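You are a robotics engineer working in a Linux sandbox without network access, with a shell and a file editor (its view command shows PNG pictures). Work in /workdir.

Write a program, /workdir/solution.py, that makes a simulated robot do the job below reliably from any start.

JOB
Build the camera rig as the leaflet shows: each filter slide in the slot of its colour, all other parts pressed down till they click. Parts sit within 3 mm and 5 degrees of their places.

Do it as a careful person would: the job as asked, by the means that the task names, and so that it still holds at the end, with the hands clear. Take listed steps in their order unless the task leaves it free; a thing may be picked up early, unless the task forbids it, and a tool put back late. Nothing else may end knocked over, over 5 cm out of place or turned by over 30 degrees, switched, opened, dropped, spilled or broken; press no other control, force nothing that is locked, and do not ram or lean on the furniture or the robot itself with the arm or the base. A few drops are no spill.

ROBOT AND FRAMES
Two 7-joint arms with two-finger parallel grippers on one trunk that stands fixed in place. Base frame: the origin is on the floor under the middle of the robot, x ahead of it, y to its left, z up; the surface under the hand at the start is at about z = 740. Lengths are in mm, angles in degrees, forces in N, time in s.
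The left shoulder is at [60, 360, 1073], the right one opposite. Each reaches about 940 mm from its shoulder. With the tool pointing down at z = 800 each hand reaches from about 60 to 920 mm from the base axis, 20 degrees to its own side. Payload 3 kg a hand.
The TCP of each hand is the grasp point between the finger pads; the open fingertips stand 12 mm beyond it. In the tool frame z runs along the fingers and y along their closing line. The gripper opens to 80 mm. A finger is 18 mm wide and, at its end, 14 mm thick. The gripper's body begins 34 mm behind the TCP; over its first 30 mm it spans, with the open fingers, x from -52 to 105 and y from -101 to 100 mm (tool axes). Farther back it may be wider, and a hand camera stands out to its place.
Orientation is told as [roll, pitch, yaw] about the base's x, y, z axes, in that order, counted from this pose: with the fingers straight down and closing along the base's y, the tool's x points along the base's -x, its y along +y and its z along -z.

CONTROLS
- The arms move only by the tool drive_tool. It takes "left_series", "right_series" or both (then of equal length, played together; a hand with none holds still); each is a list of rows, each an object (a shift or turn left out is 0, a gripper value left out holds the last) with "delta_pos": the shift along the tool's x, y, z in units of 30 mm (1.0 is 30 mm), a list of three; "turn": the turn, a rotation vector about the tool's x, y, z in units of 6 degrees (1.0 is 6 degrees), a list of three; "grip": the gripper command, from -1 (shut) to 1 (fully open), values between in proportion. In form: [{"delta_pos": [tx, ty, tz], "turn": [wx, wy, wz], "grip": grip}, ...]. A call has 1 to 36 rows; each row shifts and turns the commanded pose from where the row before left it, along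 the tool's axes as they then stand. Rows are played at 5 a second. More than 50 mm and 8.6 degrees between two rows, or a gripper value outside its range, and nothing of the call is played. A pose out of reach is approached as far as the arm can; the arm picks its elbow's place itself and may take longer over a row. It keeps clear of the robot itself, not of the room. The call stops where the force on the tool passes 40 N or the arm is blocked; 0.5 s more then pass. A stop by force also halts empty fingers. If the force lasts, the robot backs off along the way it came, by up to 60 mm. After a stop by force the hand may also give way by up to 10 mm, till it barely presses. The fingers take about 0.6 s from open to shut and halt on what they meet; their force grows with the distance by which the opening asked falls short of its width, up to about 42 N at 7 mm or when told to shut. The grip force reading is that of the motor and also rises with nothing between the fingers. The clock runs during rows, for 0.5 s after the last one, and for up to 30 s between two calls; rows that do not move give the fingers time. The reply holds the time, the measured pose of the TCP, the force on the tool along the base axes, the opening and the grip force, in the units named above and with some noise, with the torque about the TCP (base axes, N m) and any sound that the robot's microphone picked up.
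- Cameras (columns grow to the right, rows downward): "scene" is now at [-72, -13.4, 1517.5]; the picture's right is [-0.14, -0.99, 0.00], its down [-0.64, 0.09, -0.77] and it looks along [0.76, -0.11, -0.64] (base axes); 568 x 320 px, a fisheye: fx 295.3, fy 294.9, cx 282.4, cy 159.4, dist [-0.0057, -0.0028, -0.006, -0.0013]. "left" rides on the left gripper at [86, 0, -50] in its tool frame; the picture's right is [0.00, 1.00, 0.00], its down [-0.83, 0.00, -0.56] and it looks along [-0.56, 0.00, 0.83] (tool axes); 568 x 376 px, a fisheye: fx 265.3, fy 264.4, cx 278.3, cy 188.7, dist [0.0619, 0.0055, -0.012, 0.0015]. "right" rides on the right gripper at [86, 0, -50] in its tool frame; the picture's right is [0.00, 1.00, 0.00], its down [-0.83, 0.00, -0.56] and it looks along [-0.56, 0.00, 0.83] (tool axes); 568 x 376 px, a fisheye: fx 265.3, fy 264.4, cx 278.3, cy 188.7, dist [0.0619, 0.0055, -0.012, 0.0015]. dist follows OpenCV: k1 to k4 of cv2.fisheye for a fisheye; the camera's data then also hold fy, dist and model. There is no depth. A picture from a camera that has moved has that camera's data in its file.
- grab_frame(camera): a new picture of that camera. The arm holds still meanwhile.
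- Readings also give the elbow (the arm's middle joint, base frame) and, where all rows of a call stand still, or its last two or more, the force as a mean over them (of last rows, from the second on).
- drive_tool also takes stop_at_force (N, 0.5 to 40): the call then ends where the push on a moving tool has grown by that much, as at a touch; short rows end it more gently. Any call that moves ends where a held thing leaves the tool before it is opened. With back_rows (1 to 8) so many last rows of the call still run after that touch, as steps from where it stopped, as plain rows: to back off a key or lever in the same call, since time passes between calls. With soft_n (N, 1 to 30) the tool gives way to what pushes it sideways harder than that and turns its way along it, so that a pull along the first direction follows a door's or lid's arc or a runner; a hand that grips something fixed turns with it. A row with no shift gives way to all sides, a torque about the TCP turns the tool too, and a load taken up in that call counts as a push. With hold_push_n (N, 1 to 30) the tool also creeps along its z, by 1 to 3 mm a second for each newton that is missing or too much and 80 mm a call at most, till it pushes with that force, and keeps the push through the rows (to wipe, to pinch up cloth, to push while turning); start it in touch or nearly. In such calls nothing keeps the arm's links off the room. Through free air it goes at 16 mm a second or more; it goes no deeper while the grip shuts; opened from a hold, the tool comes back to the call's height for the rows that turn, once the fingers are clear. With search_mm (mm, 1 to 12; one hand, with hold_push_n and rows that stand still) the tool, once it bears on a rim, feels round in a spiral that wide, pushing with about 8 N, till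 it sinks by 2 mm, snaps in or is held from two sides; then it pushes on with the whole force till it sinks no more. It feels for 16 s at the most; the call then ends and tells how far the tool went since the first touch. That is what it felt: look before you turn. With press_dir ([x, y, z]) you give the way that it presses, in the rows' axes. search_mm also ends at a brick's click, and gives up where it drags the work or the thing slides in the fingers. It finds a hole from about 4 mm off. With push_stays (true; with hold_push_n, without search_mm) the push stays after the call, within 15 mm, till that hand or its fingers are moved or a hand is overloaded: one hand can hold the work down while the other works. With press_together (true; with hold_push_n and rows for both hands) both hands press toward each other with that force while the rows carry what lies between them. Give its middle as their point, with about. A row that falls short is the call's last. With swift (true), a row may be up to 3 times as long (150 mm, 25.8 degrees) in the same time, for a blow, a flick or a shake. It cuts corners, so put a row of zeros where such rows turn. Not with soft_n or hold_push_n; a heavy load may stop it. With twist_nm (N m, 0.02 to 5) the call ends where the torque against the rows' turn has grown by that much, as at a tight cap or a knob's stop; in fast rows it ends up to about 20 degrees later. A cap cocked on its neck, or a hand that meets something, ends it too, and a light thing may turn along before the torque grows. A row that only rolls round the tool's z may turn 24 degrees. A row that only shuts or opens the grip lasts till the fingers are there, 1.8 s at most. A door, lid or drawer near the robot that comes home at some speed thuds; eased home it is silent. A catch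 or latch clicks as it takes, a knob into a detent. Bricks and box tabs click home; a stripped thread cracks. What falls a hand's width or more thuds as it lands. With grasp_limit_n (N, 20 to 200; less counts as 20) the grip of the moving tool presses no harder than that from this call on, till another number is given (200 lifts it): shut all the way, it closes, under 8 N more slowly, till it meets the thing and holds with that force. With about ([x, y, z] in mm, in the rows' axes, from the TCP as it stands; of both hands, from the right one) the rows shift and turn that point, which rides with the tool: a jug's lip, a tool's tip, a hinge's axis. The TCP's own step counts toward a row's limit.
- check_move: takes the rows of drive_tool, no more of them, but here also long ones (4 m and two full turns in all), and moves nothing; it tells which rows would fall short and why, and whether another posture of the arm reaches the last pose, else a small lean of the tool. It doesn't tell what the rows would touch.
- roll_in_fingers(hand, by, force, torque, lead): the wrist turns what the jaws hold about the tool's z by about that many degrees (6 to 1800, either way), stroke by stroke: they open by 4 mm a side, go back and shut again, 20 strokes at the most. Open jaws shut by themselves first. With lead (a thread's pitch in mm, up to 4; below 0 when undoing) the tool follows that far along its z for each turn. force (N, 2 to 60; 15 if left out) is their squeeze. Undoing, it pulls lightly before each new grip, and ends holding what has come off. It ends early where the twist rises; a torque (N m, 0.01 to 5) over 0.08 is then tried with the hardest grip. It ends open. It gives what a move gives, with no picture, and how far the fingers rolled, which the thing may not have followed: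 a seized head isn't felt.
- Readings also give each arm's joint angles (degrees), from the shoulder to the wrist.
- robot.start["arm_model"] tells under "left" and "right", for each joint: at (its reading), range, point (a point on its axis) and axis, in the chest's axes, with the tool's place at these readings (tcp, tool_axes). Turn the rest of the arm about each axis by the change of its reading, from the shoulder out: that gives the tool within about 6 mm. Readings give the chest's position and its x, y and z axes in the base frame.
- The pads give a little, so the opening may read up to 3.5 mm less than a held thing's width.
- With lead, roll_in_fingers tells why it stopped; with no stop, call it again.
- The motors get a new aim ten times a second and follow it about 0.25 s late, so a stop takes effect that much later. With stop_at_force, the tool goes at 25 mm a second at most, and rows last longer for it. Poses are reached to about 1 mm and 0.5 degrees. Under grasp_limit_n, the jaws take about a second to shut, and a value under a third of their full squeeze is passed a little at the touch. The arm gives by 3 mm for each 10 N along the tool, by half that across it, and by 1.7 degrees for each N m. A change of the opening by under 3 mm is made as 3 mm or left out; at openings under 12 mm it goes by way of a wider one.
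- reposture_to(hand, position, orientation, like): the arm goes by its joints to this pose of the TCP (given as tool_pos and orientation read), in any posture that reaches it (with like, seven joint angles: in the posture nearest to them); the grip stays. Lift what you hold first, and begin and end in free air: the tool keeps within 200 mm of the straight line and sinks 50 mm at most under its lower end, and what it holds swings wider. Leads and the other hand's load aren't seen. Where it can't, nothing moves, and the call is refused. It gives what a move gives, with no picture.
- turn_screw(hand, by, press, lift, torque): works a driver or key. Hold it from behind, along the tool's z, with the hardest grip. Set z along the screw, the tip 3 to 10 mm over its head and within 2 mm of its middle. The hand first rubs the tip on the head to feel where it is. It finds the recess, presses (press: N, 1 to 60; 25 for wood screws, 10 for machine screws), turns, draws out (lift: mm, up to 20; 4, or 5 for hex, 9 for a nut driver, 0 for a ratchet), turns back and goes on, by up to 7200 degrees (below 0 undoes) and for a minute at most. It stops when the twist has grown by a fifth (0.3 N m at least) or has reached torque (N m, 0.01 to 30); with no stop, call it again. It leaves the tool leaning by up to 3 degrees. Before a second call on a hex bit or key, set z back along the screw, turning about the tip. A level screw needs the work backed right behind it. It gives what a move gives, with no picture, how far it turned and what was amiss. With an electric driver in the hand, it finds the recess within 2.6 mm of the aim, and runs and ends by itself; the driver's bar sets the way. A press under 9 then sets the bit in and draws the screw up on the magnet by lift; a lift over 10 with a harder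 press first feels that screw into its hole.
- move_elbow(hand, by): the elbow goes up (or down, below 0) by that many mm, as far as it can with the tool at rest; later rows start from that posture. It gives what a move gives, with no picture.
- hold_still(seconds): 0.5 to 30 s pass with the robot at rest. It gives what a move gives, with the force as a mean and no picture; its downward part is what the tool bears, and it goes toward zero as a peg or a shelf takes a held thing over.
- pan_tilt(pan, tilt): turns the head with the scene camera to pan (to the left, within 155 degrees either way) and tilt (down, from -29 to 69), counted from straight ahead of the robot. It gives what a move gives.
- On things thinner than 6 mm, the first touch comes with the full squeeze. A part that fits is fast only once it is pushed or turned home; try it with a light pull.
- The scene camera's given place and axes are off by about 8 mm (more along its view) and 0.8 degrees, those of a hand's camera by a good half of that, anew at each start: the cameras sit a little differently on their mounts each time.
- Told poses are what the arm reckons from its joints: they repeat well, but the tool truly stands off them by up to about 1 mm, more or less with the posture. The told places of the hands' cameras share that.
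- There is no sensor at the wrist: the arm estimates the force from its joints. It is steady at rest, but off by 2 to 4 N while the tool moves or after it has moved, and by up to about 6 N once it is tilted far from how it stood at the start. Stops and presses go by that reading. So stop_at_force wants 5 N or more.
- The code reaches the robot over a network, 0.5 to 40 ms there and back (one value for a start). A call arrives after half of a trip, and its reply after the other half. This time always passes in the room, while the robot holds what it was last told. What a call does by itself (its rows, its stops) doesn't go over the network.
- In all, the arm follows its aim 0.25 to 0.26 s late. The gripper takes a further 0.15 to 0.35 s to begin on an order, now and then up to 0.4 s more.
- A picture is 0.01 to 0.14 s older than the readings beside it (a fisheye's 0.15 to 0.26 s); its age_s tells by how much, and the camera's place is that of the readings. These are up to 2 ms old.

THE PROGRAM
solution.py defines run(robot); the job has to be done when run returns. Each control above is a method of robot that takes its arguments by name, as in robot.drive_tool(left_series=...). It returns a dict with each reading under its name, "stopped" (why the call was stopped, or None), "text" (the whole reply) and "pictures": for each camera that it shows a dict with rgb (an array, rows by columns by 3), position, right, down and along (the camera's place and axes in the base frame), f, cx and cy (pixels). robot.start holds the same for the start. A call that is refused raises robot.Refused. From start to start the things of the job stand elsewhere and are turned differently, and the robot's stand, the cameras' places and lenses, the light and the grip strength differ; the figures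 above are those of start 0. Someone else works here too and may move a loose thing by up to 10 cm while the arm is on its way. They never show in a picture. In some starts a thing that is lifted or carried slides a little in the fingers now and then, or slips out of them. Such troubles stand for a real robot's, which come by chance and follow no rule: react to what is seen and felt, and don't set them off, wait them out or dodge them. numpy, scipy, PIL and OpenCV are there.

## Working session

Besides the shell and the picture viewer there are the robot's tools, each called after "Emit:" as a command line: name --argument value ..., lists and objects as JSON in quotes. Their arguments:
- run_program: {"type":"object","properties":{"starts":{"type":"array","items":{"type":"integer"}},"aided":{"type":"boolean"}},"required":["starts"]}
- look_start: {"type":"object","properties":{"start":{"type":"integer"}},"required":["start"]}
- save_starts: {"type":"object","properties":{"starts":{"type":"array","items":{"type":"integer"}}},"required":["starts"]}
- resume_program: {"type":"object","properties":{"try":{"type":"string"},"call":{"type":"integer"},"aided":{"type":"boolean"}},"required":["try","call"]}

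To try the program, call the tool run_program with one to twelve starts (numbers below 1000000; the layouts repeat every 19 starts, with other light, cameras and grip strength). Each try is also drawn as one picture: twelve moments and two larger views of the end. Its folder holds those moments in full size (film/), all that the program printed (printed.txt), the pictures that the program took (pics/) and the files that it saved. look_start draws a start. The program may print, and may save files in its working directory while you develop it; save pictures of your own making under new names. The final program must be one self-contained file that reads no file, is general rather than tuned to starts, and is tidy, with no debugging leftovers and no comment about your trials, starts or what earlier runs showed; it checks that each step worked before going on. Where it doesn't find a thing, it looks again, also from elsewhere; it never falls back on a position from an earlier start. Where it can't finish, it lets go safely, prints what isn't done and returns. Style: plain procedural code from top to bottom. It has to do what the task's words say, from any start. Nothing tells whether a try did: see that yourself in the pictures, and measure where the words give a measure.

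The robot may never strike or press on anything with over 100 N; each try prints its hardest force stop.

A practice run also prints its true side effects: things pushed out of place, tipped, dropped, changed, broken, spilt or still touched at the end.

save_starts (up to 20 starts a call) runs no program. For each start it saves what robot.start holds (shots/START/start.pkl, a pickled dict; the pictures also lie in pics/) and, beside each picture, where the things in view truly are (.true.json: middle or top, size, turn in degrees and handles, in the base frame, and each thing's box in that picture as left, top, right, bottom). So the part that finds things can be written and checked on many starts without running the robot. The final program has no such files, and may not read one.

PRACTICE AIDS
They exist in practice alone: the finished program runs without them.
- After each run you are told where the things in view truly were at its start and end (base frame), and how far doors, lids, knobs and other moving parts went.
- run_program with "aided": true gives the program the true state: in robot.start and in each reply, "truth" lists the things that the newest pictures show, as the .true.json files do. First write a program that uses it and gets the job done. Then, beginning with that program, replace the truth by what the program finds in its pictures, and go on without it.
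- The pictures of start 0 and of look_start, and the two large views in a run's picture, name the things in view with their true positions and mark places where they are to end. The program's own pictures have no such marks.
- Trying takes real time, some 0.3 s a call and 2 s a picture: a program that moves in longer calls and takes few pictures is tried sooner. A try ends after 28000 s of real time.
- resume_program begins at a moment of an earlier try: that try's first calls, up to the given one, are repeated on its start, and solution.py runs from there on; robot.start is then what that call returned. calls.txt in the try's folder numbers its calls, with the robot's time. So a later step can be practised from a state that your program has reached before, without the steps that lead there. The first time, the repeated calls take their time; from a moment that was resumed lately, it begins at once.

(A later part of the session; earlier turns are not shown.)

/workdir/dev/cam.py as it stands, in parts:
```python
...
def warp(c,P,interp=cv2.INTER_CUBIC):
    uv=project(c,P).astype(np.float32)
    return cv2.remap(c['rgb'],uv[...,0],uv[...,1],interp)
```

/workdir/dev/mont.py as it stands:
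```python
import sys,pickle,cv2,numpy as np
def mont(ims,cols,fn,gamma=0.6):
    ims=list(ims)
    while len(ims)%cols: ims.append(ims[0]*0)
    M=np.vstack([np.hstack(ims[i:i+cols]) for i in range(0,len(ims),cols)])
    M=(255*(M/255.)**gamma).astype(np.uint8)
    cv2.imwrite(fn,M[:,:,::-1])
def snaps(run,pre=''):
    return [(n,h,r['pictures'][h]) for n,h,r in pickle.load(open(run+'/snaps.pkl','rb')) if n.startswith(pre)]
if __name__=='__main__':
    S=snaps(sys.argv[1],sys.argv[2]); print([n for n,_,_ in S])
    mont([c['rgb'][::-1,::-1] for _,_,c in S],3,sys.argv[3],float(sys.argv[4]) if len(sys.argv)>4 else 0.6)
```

```bash
cd /workdir; cat > dev/ortho.py <<'E'
import sys; sys.path.insert(0,'dev')
from mont import *; from cam import *; from sift_ba import adj
from scipy.spatial.transform import Rotation as Rot
CAL={'left':np.array([3.6,1.0,-0.3,-0.12,0.48,-0.1]),'right':np.array([-1.8,-2.2,-4.3,-0.66,-0.16,0.03])}
V={n:adj(c,CAL[h]) for n,h,c in snaps('runs/006_start3')}
def frame(c,yaw,z=740):
    T=np.eye(4); T[:3,:3]=Rot.from_euler('z',yaw,degrees=True).as_matrix(); T[:3,3]=[c[0],c[1],z]; return T
def ortho(name,T,ax,val,ur,vr,s=4,g=0.5,step=10):
    u=np.arange(ur[0],ur[1],1/s); v=np.arange(vr[1],vr[0],-1/s); U,W=np.meshgrid(u,v)
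    P=np.insert(np.stack([U,W],-1),ax,val,axis=-1)@T[:3,:3].T+T[:3,3]
    im=(255*(warp(V[name],P)/255.)**g).astype(np.uint8); ov=im.copy()
    for a in range(int(np.ceil(ur[0]/step))*step,int(ur[1]),step):
        x=int(round((a-ur[0])*s)); cv2.line(ov,(x,0),(x,im.shape[0]),(0,255,255) if a else (255,0,0),1)
    for a in range(int(np.ceil(vr[0]/step))*step,int(vr[1]),step):
        y=int(round((vr[1]-a)*s)); cv2.line(ov,(0,y),(im.shape[1],y),(0,255,255) if a else (255,0,0),1)
    im=cv2.addWeighted(im,0.78,ov,0.22,0)
    for a in range(int(np.ceil(ur[0]/20))*20,int(ur[1]),20): cv2.putText(im,str(a),(int((a-ur[0])*s)-8,im.shape[0]-4),0,0.4,(255,0,0),1)
    for a in range(int(np.ceil(vr[0]/20))*20,int(vr[1]),20): cv2.putText(im,str(a),(0,int((vr[1]-a)*s)+4),0,0.4,(255,0,0),1)
    cv2.putText(im,'%s %s=%g'%(name,'xyz'[ax],val),(30,12),0,0.45,(255,0,0),1)
    return im
def sheet(rows,fn='dev/a.png'):
    rows=[[np.pad(i,((0,max(j.shape[0] for j in r)-i.shape[0]+2),(0,2),(0,0))) for i in r] for r in rows]
    rows=[np.hstack(r) for r in rows]; w=max(r.shape[1] for r in rows)
    cv2.imwrite(fn,np.vstack([np.pad(r,((0,0),(0,w-r.shape[1]),(0,0))) for r in rows])[:,:,::-1])
E
python3 - <<'E'
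import sys; sys.path.insert(0,'dev')
from ortho import *
print(list(V))
T=frame([606,27],42)
sheet([[ortho('standl100_132_84',T,2,41,(40,160),(-65,65)),ortho('standl0_132_84',T,2,45,(-100,60),(-65,65)),ortho('standl-100_132_84',T,2,49,(-160,-50),(-65,65))],
[ortho('standl0_132_35',T,1,-41,(-160,160),(-20,60),5)],[ortho('standl-80_42_40',T,0,-135,(-70,70),(-20,60),5),ortho('standl80_222_40',T,0,135,(-70,70),(-20,60),5)]])
E
```

```text
['box camera_54_84', 'box camera_99_52', 'box camera_144_84', 'box camera_189_52', 'box camera_234_38', 'box camera_279_52', 'box camera_324_38', 'box camera_369_52', 'box camera_54_38', 'box camera_144_38', 'block battery_48_84', 'block battery_93_52', 'block battery_138_84', 'block battery_183_52', 'block battery_228_38', 'block battery_273_52', 'block battery_318_38', 'block battery_363_52', 'block battery_48_38', 'block battery_138_38', 'carrying handle_-154_84', 'carrying handle_-109_52', 'carrying handle_-64_84', 'carrying handle_-19_52', 'carrying handle_26_38', 'carrying handle_71_52', 'carrying handle_116_38', 'carrying handle_161_52', 'carrying handle_-154_38', 'carrying handle_-64_38', 'standl100_132_84', 'standl0_132_84', 'standl-100_132_84', 'standl-80_42_40', 'standl-60_87_45', 'standl0_132_35', 'standl60_177_45', 'standl80_222_40', 'standl60_267_45', 'standl0_312_35', 'standl-60_357_45', 'standl0_42_80', 'standr100_132_84', 'standr0_132_84', 'standr-100_132_84', 'standr-80_42_40', 'standr-60_87_45', 'standr0_132_35', 'standr60_177_45', 'standr60_267_45', 'standr0_312_35', 'standr-60_357_45', 'standr0_42_80', 'field monitor_5_84', 'field monitor_50_52', 'field monitor_95_84', 'field monitor_140_52', 'field monitor_185_38', 'field monitor_230_52', 'field monitor_275_38', 'field monitor_320_52', 'field monitor_5_38', 'field monitor_95_38',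 'matte box_-78_84', 'matte box_-33_52', 'matte box_12_84', 'matte box_57_52', 'matte box_102_38', 'matte box_147_52', 'matte box_192_38', 'matte box_237_52', 'matte box_-78_38', 'matte box_12_38', 'slotted holder_-59_84', 'slotted holder_-14_52', 'slotted holder_31_84', 'slotted holder_76_52', 'slotted holder_121_38', 'slotted holder_166_52', 'slotted holder_211_38', 'slotted holder_256_52', 'slotted holder_-59_38', 'slotted holder_31_38']
```

View /workdir/dev/a.png

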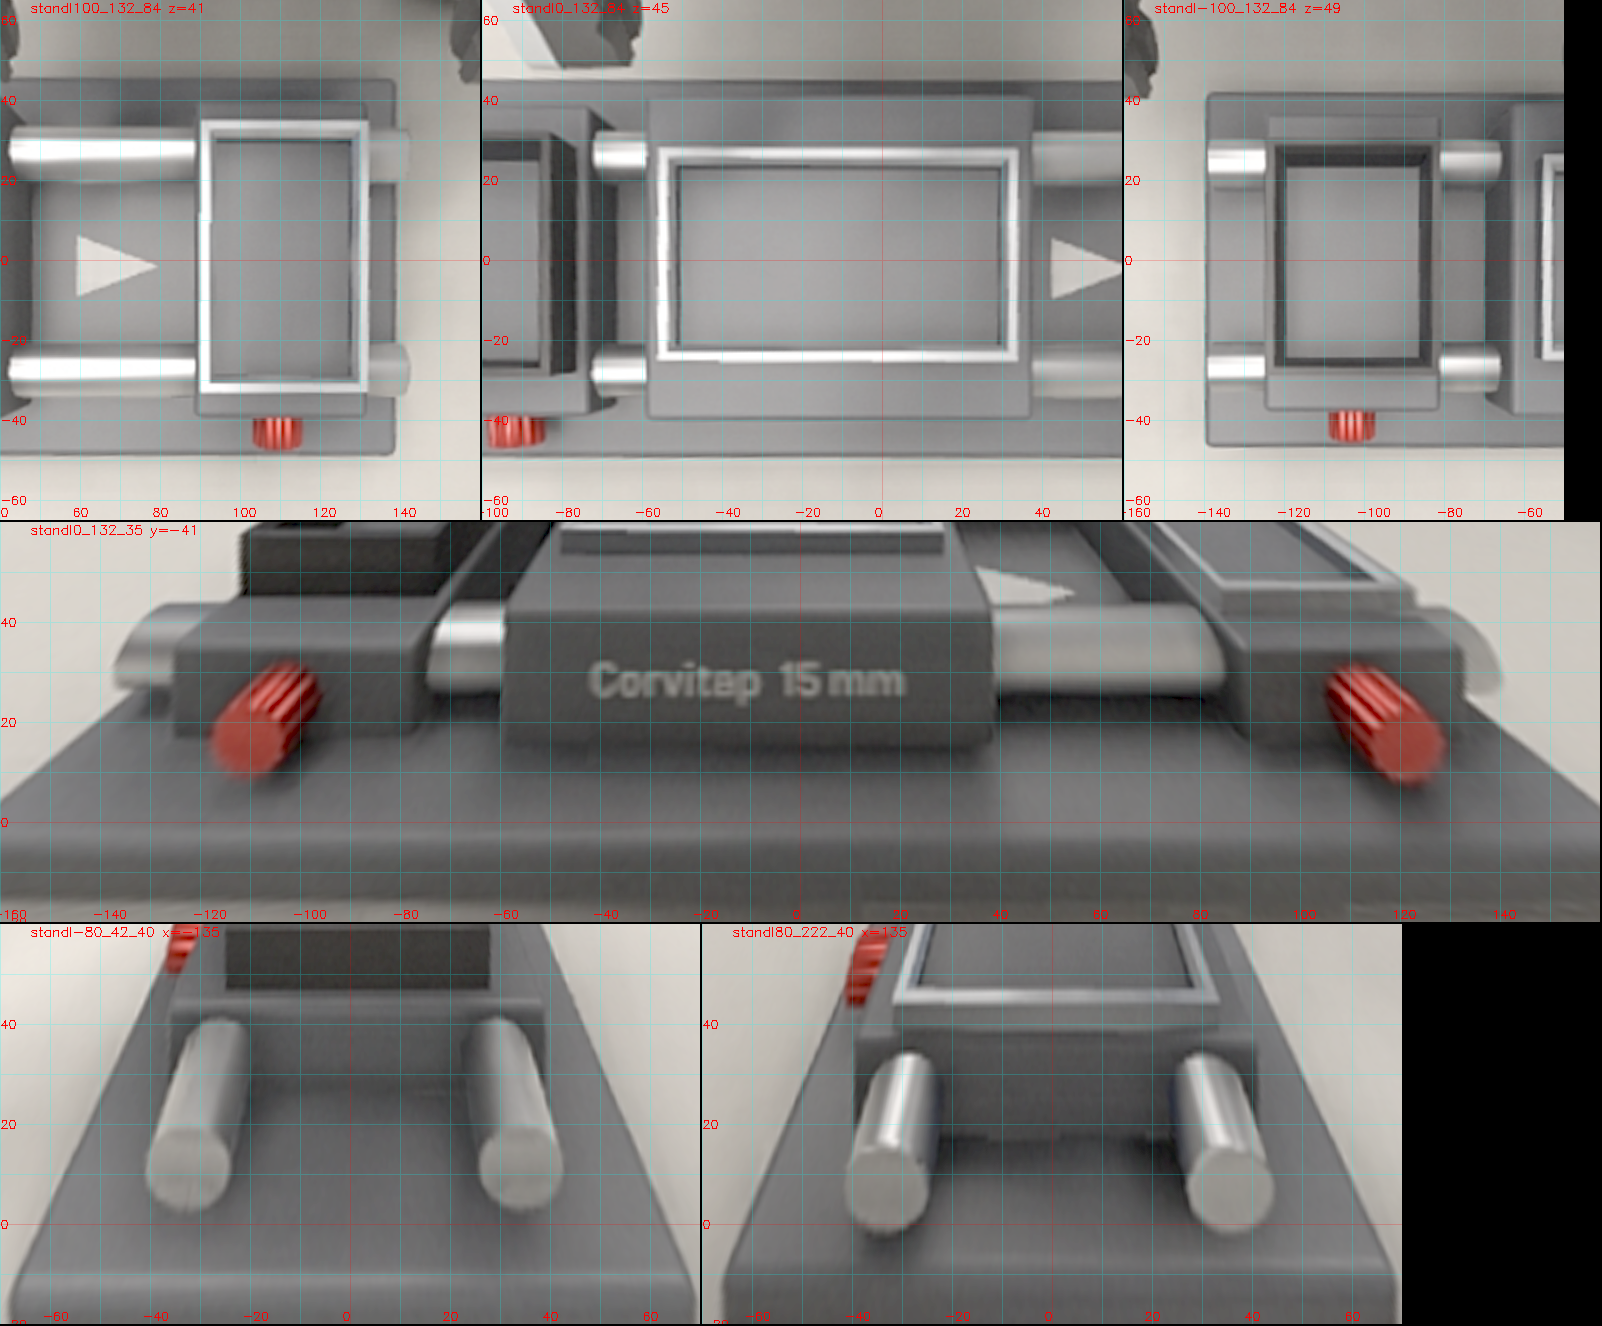

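```bash
cd /workdir; python3 - <<'E'
import sys; sys.path.insert(0,'dev')
from ortho import *
T=frame([523,316],54); n='box camera_'
H=frame([675,233],-154); m='carrying handle_'
sheet([[ortho(n+'54_84',T,2,56,(-90,90),(-50,50),5),ortho(n+'144_84',T,2,28,(-90,90),(-50,50),5)],
[ortho(n+'144_38',T,1,-38.5,(-90,90),(-20,75),5),ortho(n+'324_38',T,1,38.5,(-90,90),(-20,75),5)],
[ortho(n+'234_38',T,0,75,(-50,50),(-20,75),5),ortho(n+'54_38',T,0,-75,(-50,50),(-20,75),5),ortho(n+'234_38',T,0,17,(-50,50),(-20,75),5)]])
sheet([[ortho(m+'-154_84',H,2,32,(-60,60),(-35,35),7),ortho(m+'-64_84',H,2,25,(-60,60),(-35,35),7)],
[ortho(m+'-64_38',H,1,-24.5,(-60,60),(-15,50),7),ortho(m+'116_38',H,1,24.5,(-60,60),(-15,50),7)],
[ortho(m+'26_38',H,0,47,(-40,40),(-15,50),7),ortho(m+'-154_38',H,0,-47,(-40,40),(-15,50),7),ortho(m+'26_38',H,0,36,(-40,40),(-15,50),7)]],'dev/b.png')
E
```

```text
(no output)
```

View /workdir/dev/a.png

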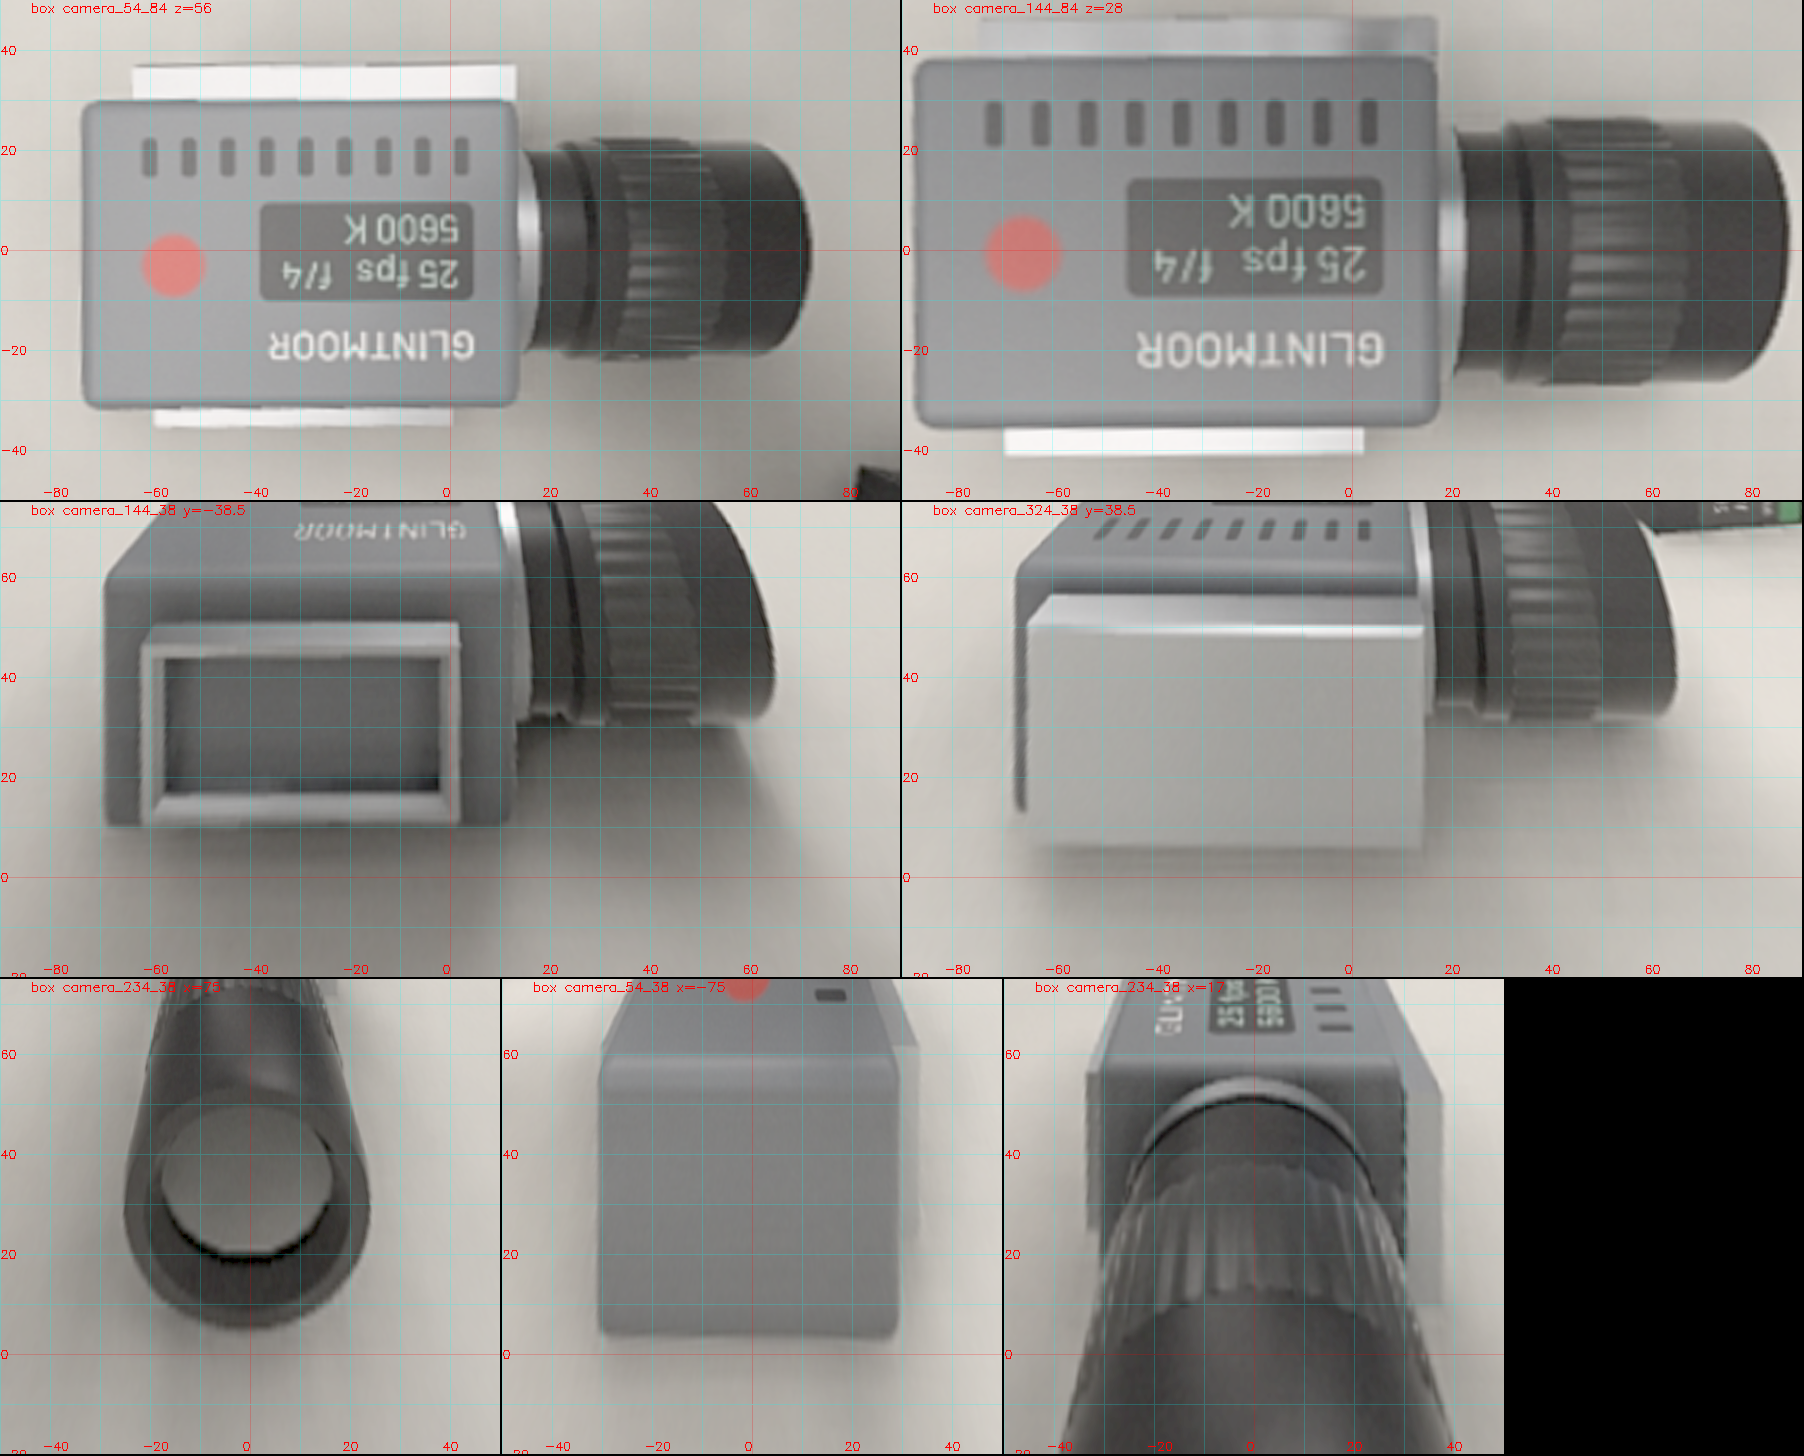

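View /workdir/dev/b.png

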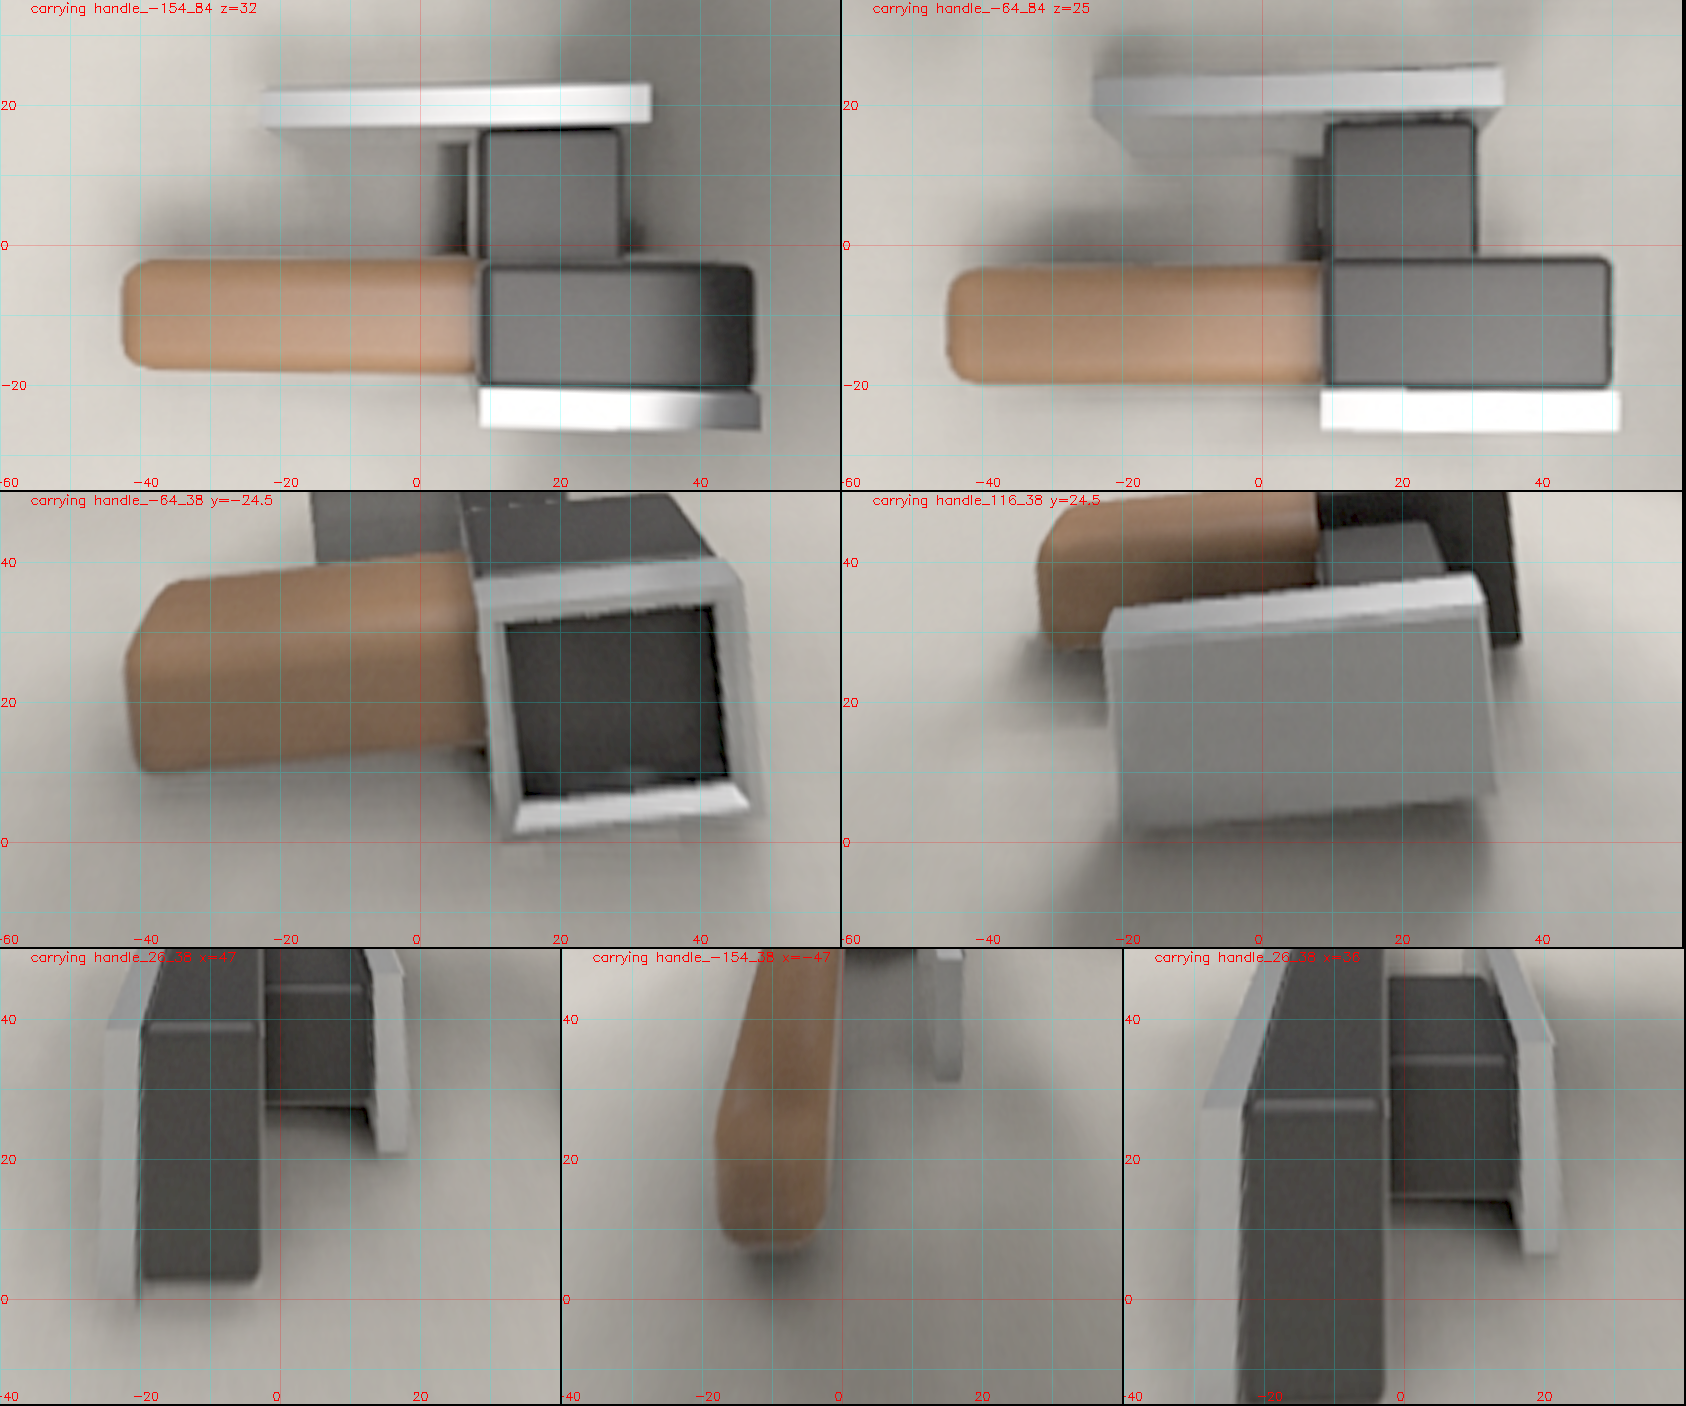

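```bash
cd /workdir; python3 - <<'E'
import sys; sys.path.insert(0,'dev')
from ortho import *
T=frame([687,386],48); n='block battery_'
H=frame([651,-179],5); m='field monitor_'
sheet([[ortho(n+'48_84',T,2,36,(-50,50),(-35,35),6,.4),ortho(n+'138_38',T,1,-26,(-50,50),(-15,50),6,.4),ortho(n+'48_38',T,0,-35,(-40,40),(-15,50),6,.4)],
[ortho(m+'5_84',H,2,20,(-55,55),(-45,45),6,.4),ortho(m+'275_38',H,1,35,(-55,55),(-15,50),6,.4)],
[ortho(m+'5_38',H,0,-46,(-45,45),(-15,50),6,.4),ortho(m+'5_38',H,0,-15,(-45,45),(-15,50),6,.4),ortho(m+'95_38',H,1,-35,(-55,55),(-15,50),6,.4)]])
M=frame([475,-269],-78); m='matte box_'
sheet([[ortho(m+'-78_84',M,2,55,(-60,60),(-70,70),4.5,.35),ortho(m+'-78_84',M,2,32,(-60,60),(-70,70),4.5,.35),ortho(m+'12_84',M,2,2,(-60,60),(-70,70),4.5,.35)],
[ortho(m+'-78_38',M,0,-38,(-70,70),(-15,85),5,.35),ortho(m+'102_38',M,0,44,(-70,70),(-15,85),5,.35)],
[ortho(m+'12_38',M,1,-46,(-70,70),(-15,85),5,.35),ortho(m+'192_38',M,1,46,(-70,70),(-15,85),5,.35)]],'dev/b.png')
S=frame([580,-402],-59); m='slotted holder_'
sheet([[ortho(m+'-59_38',S,0,-27,(-60,60),(-15,115),4.5,.6),ortho(m+'31_84',S,2,21,(-60,60),(-65,65),4.5,.6),ortho(m+'31_38',S,1,-43,(-60,60),(-15,115),4.5,.6)]],'dev/c.png')
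E
```

```text
(no output)
```

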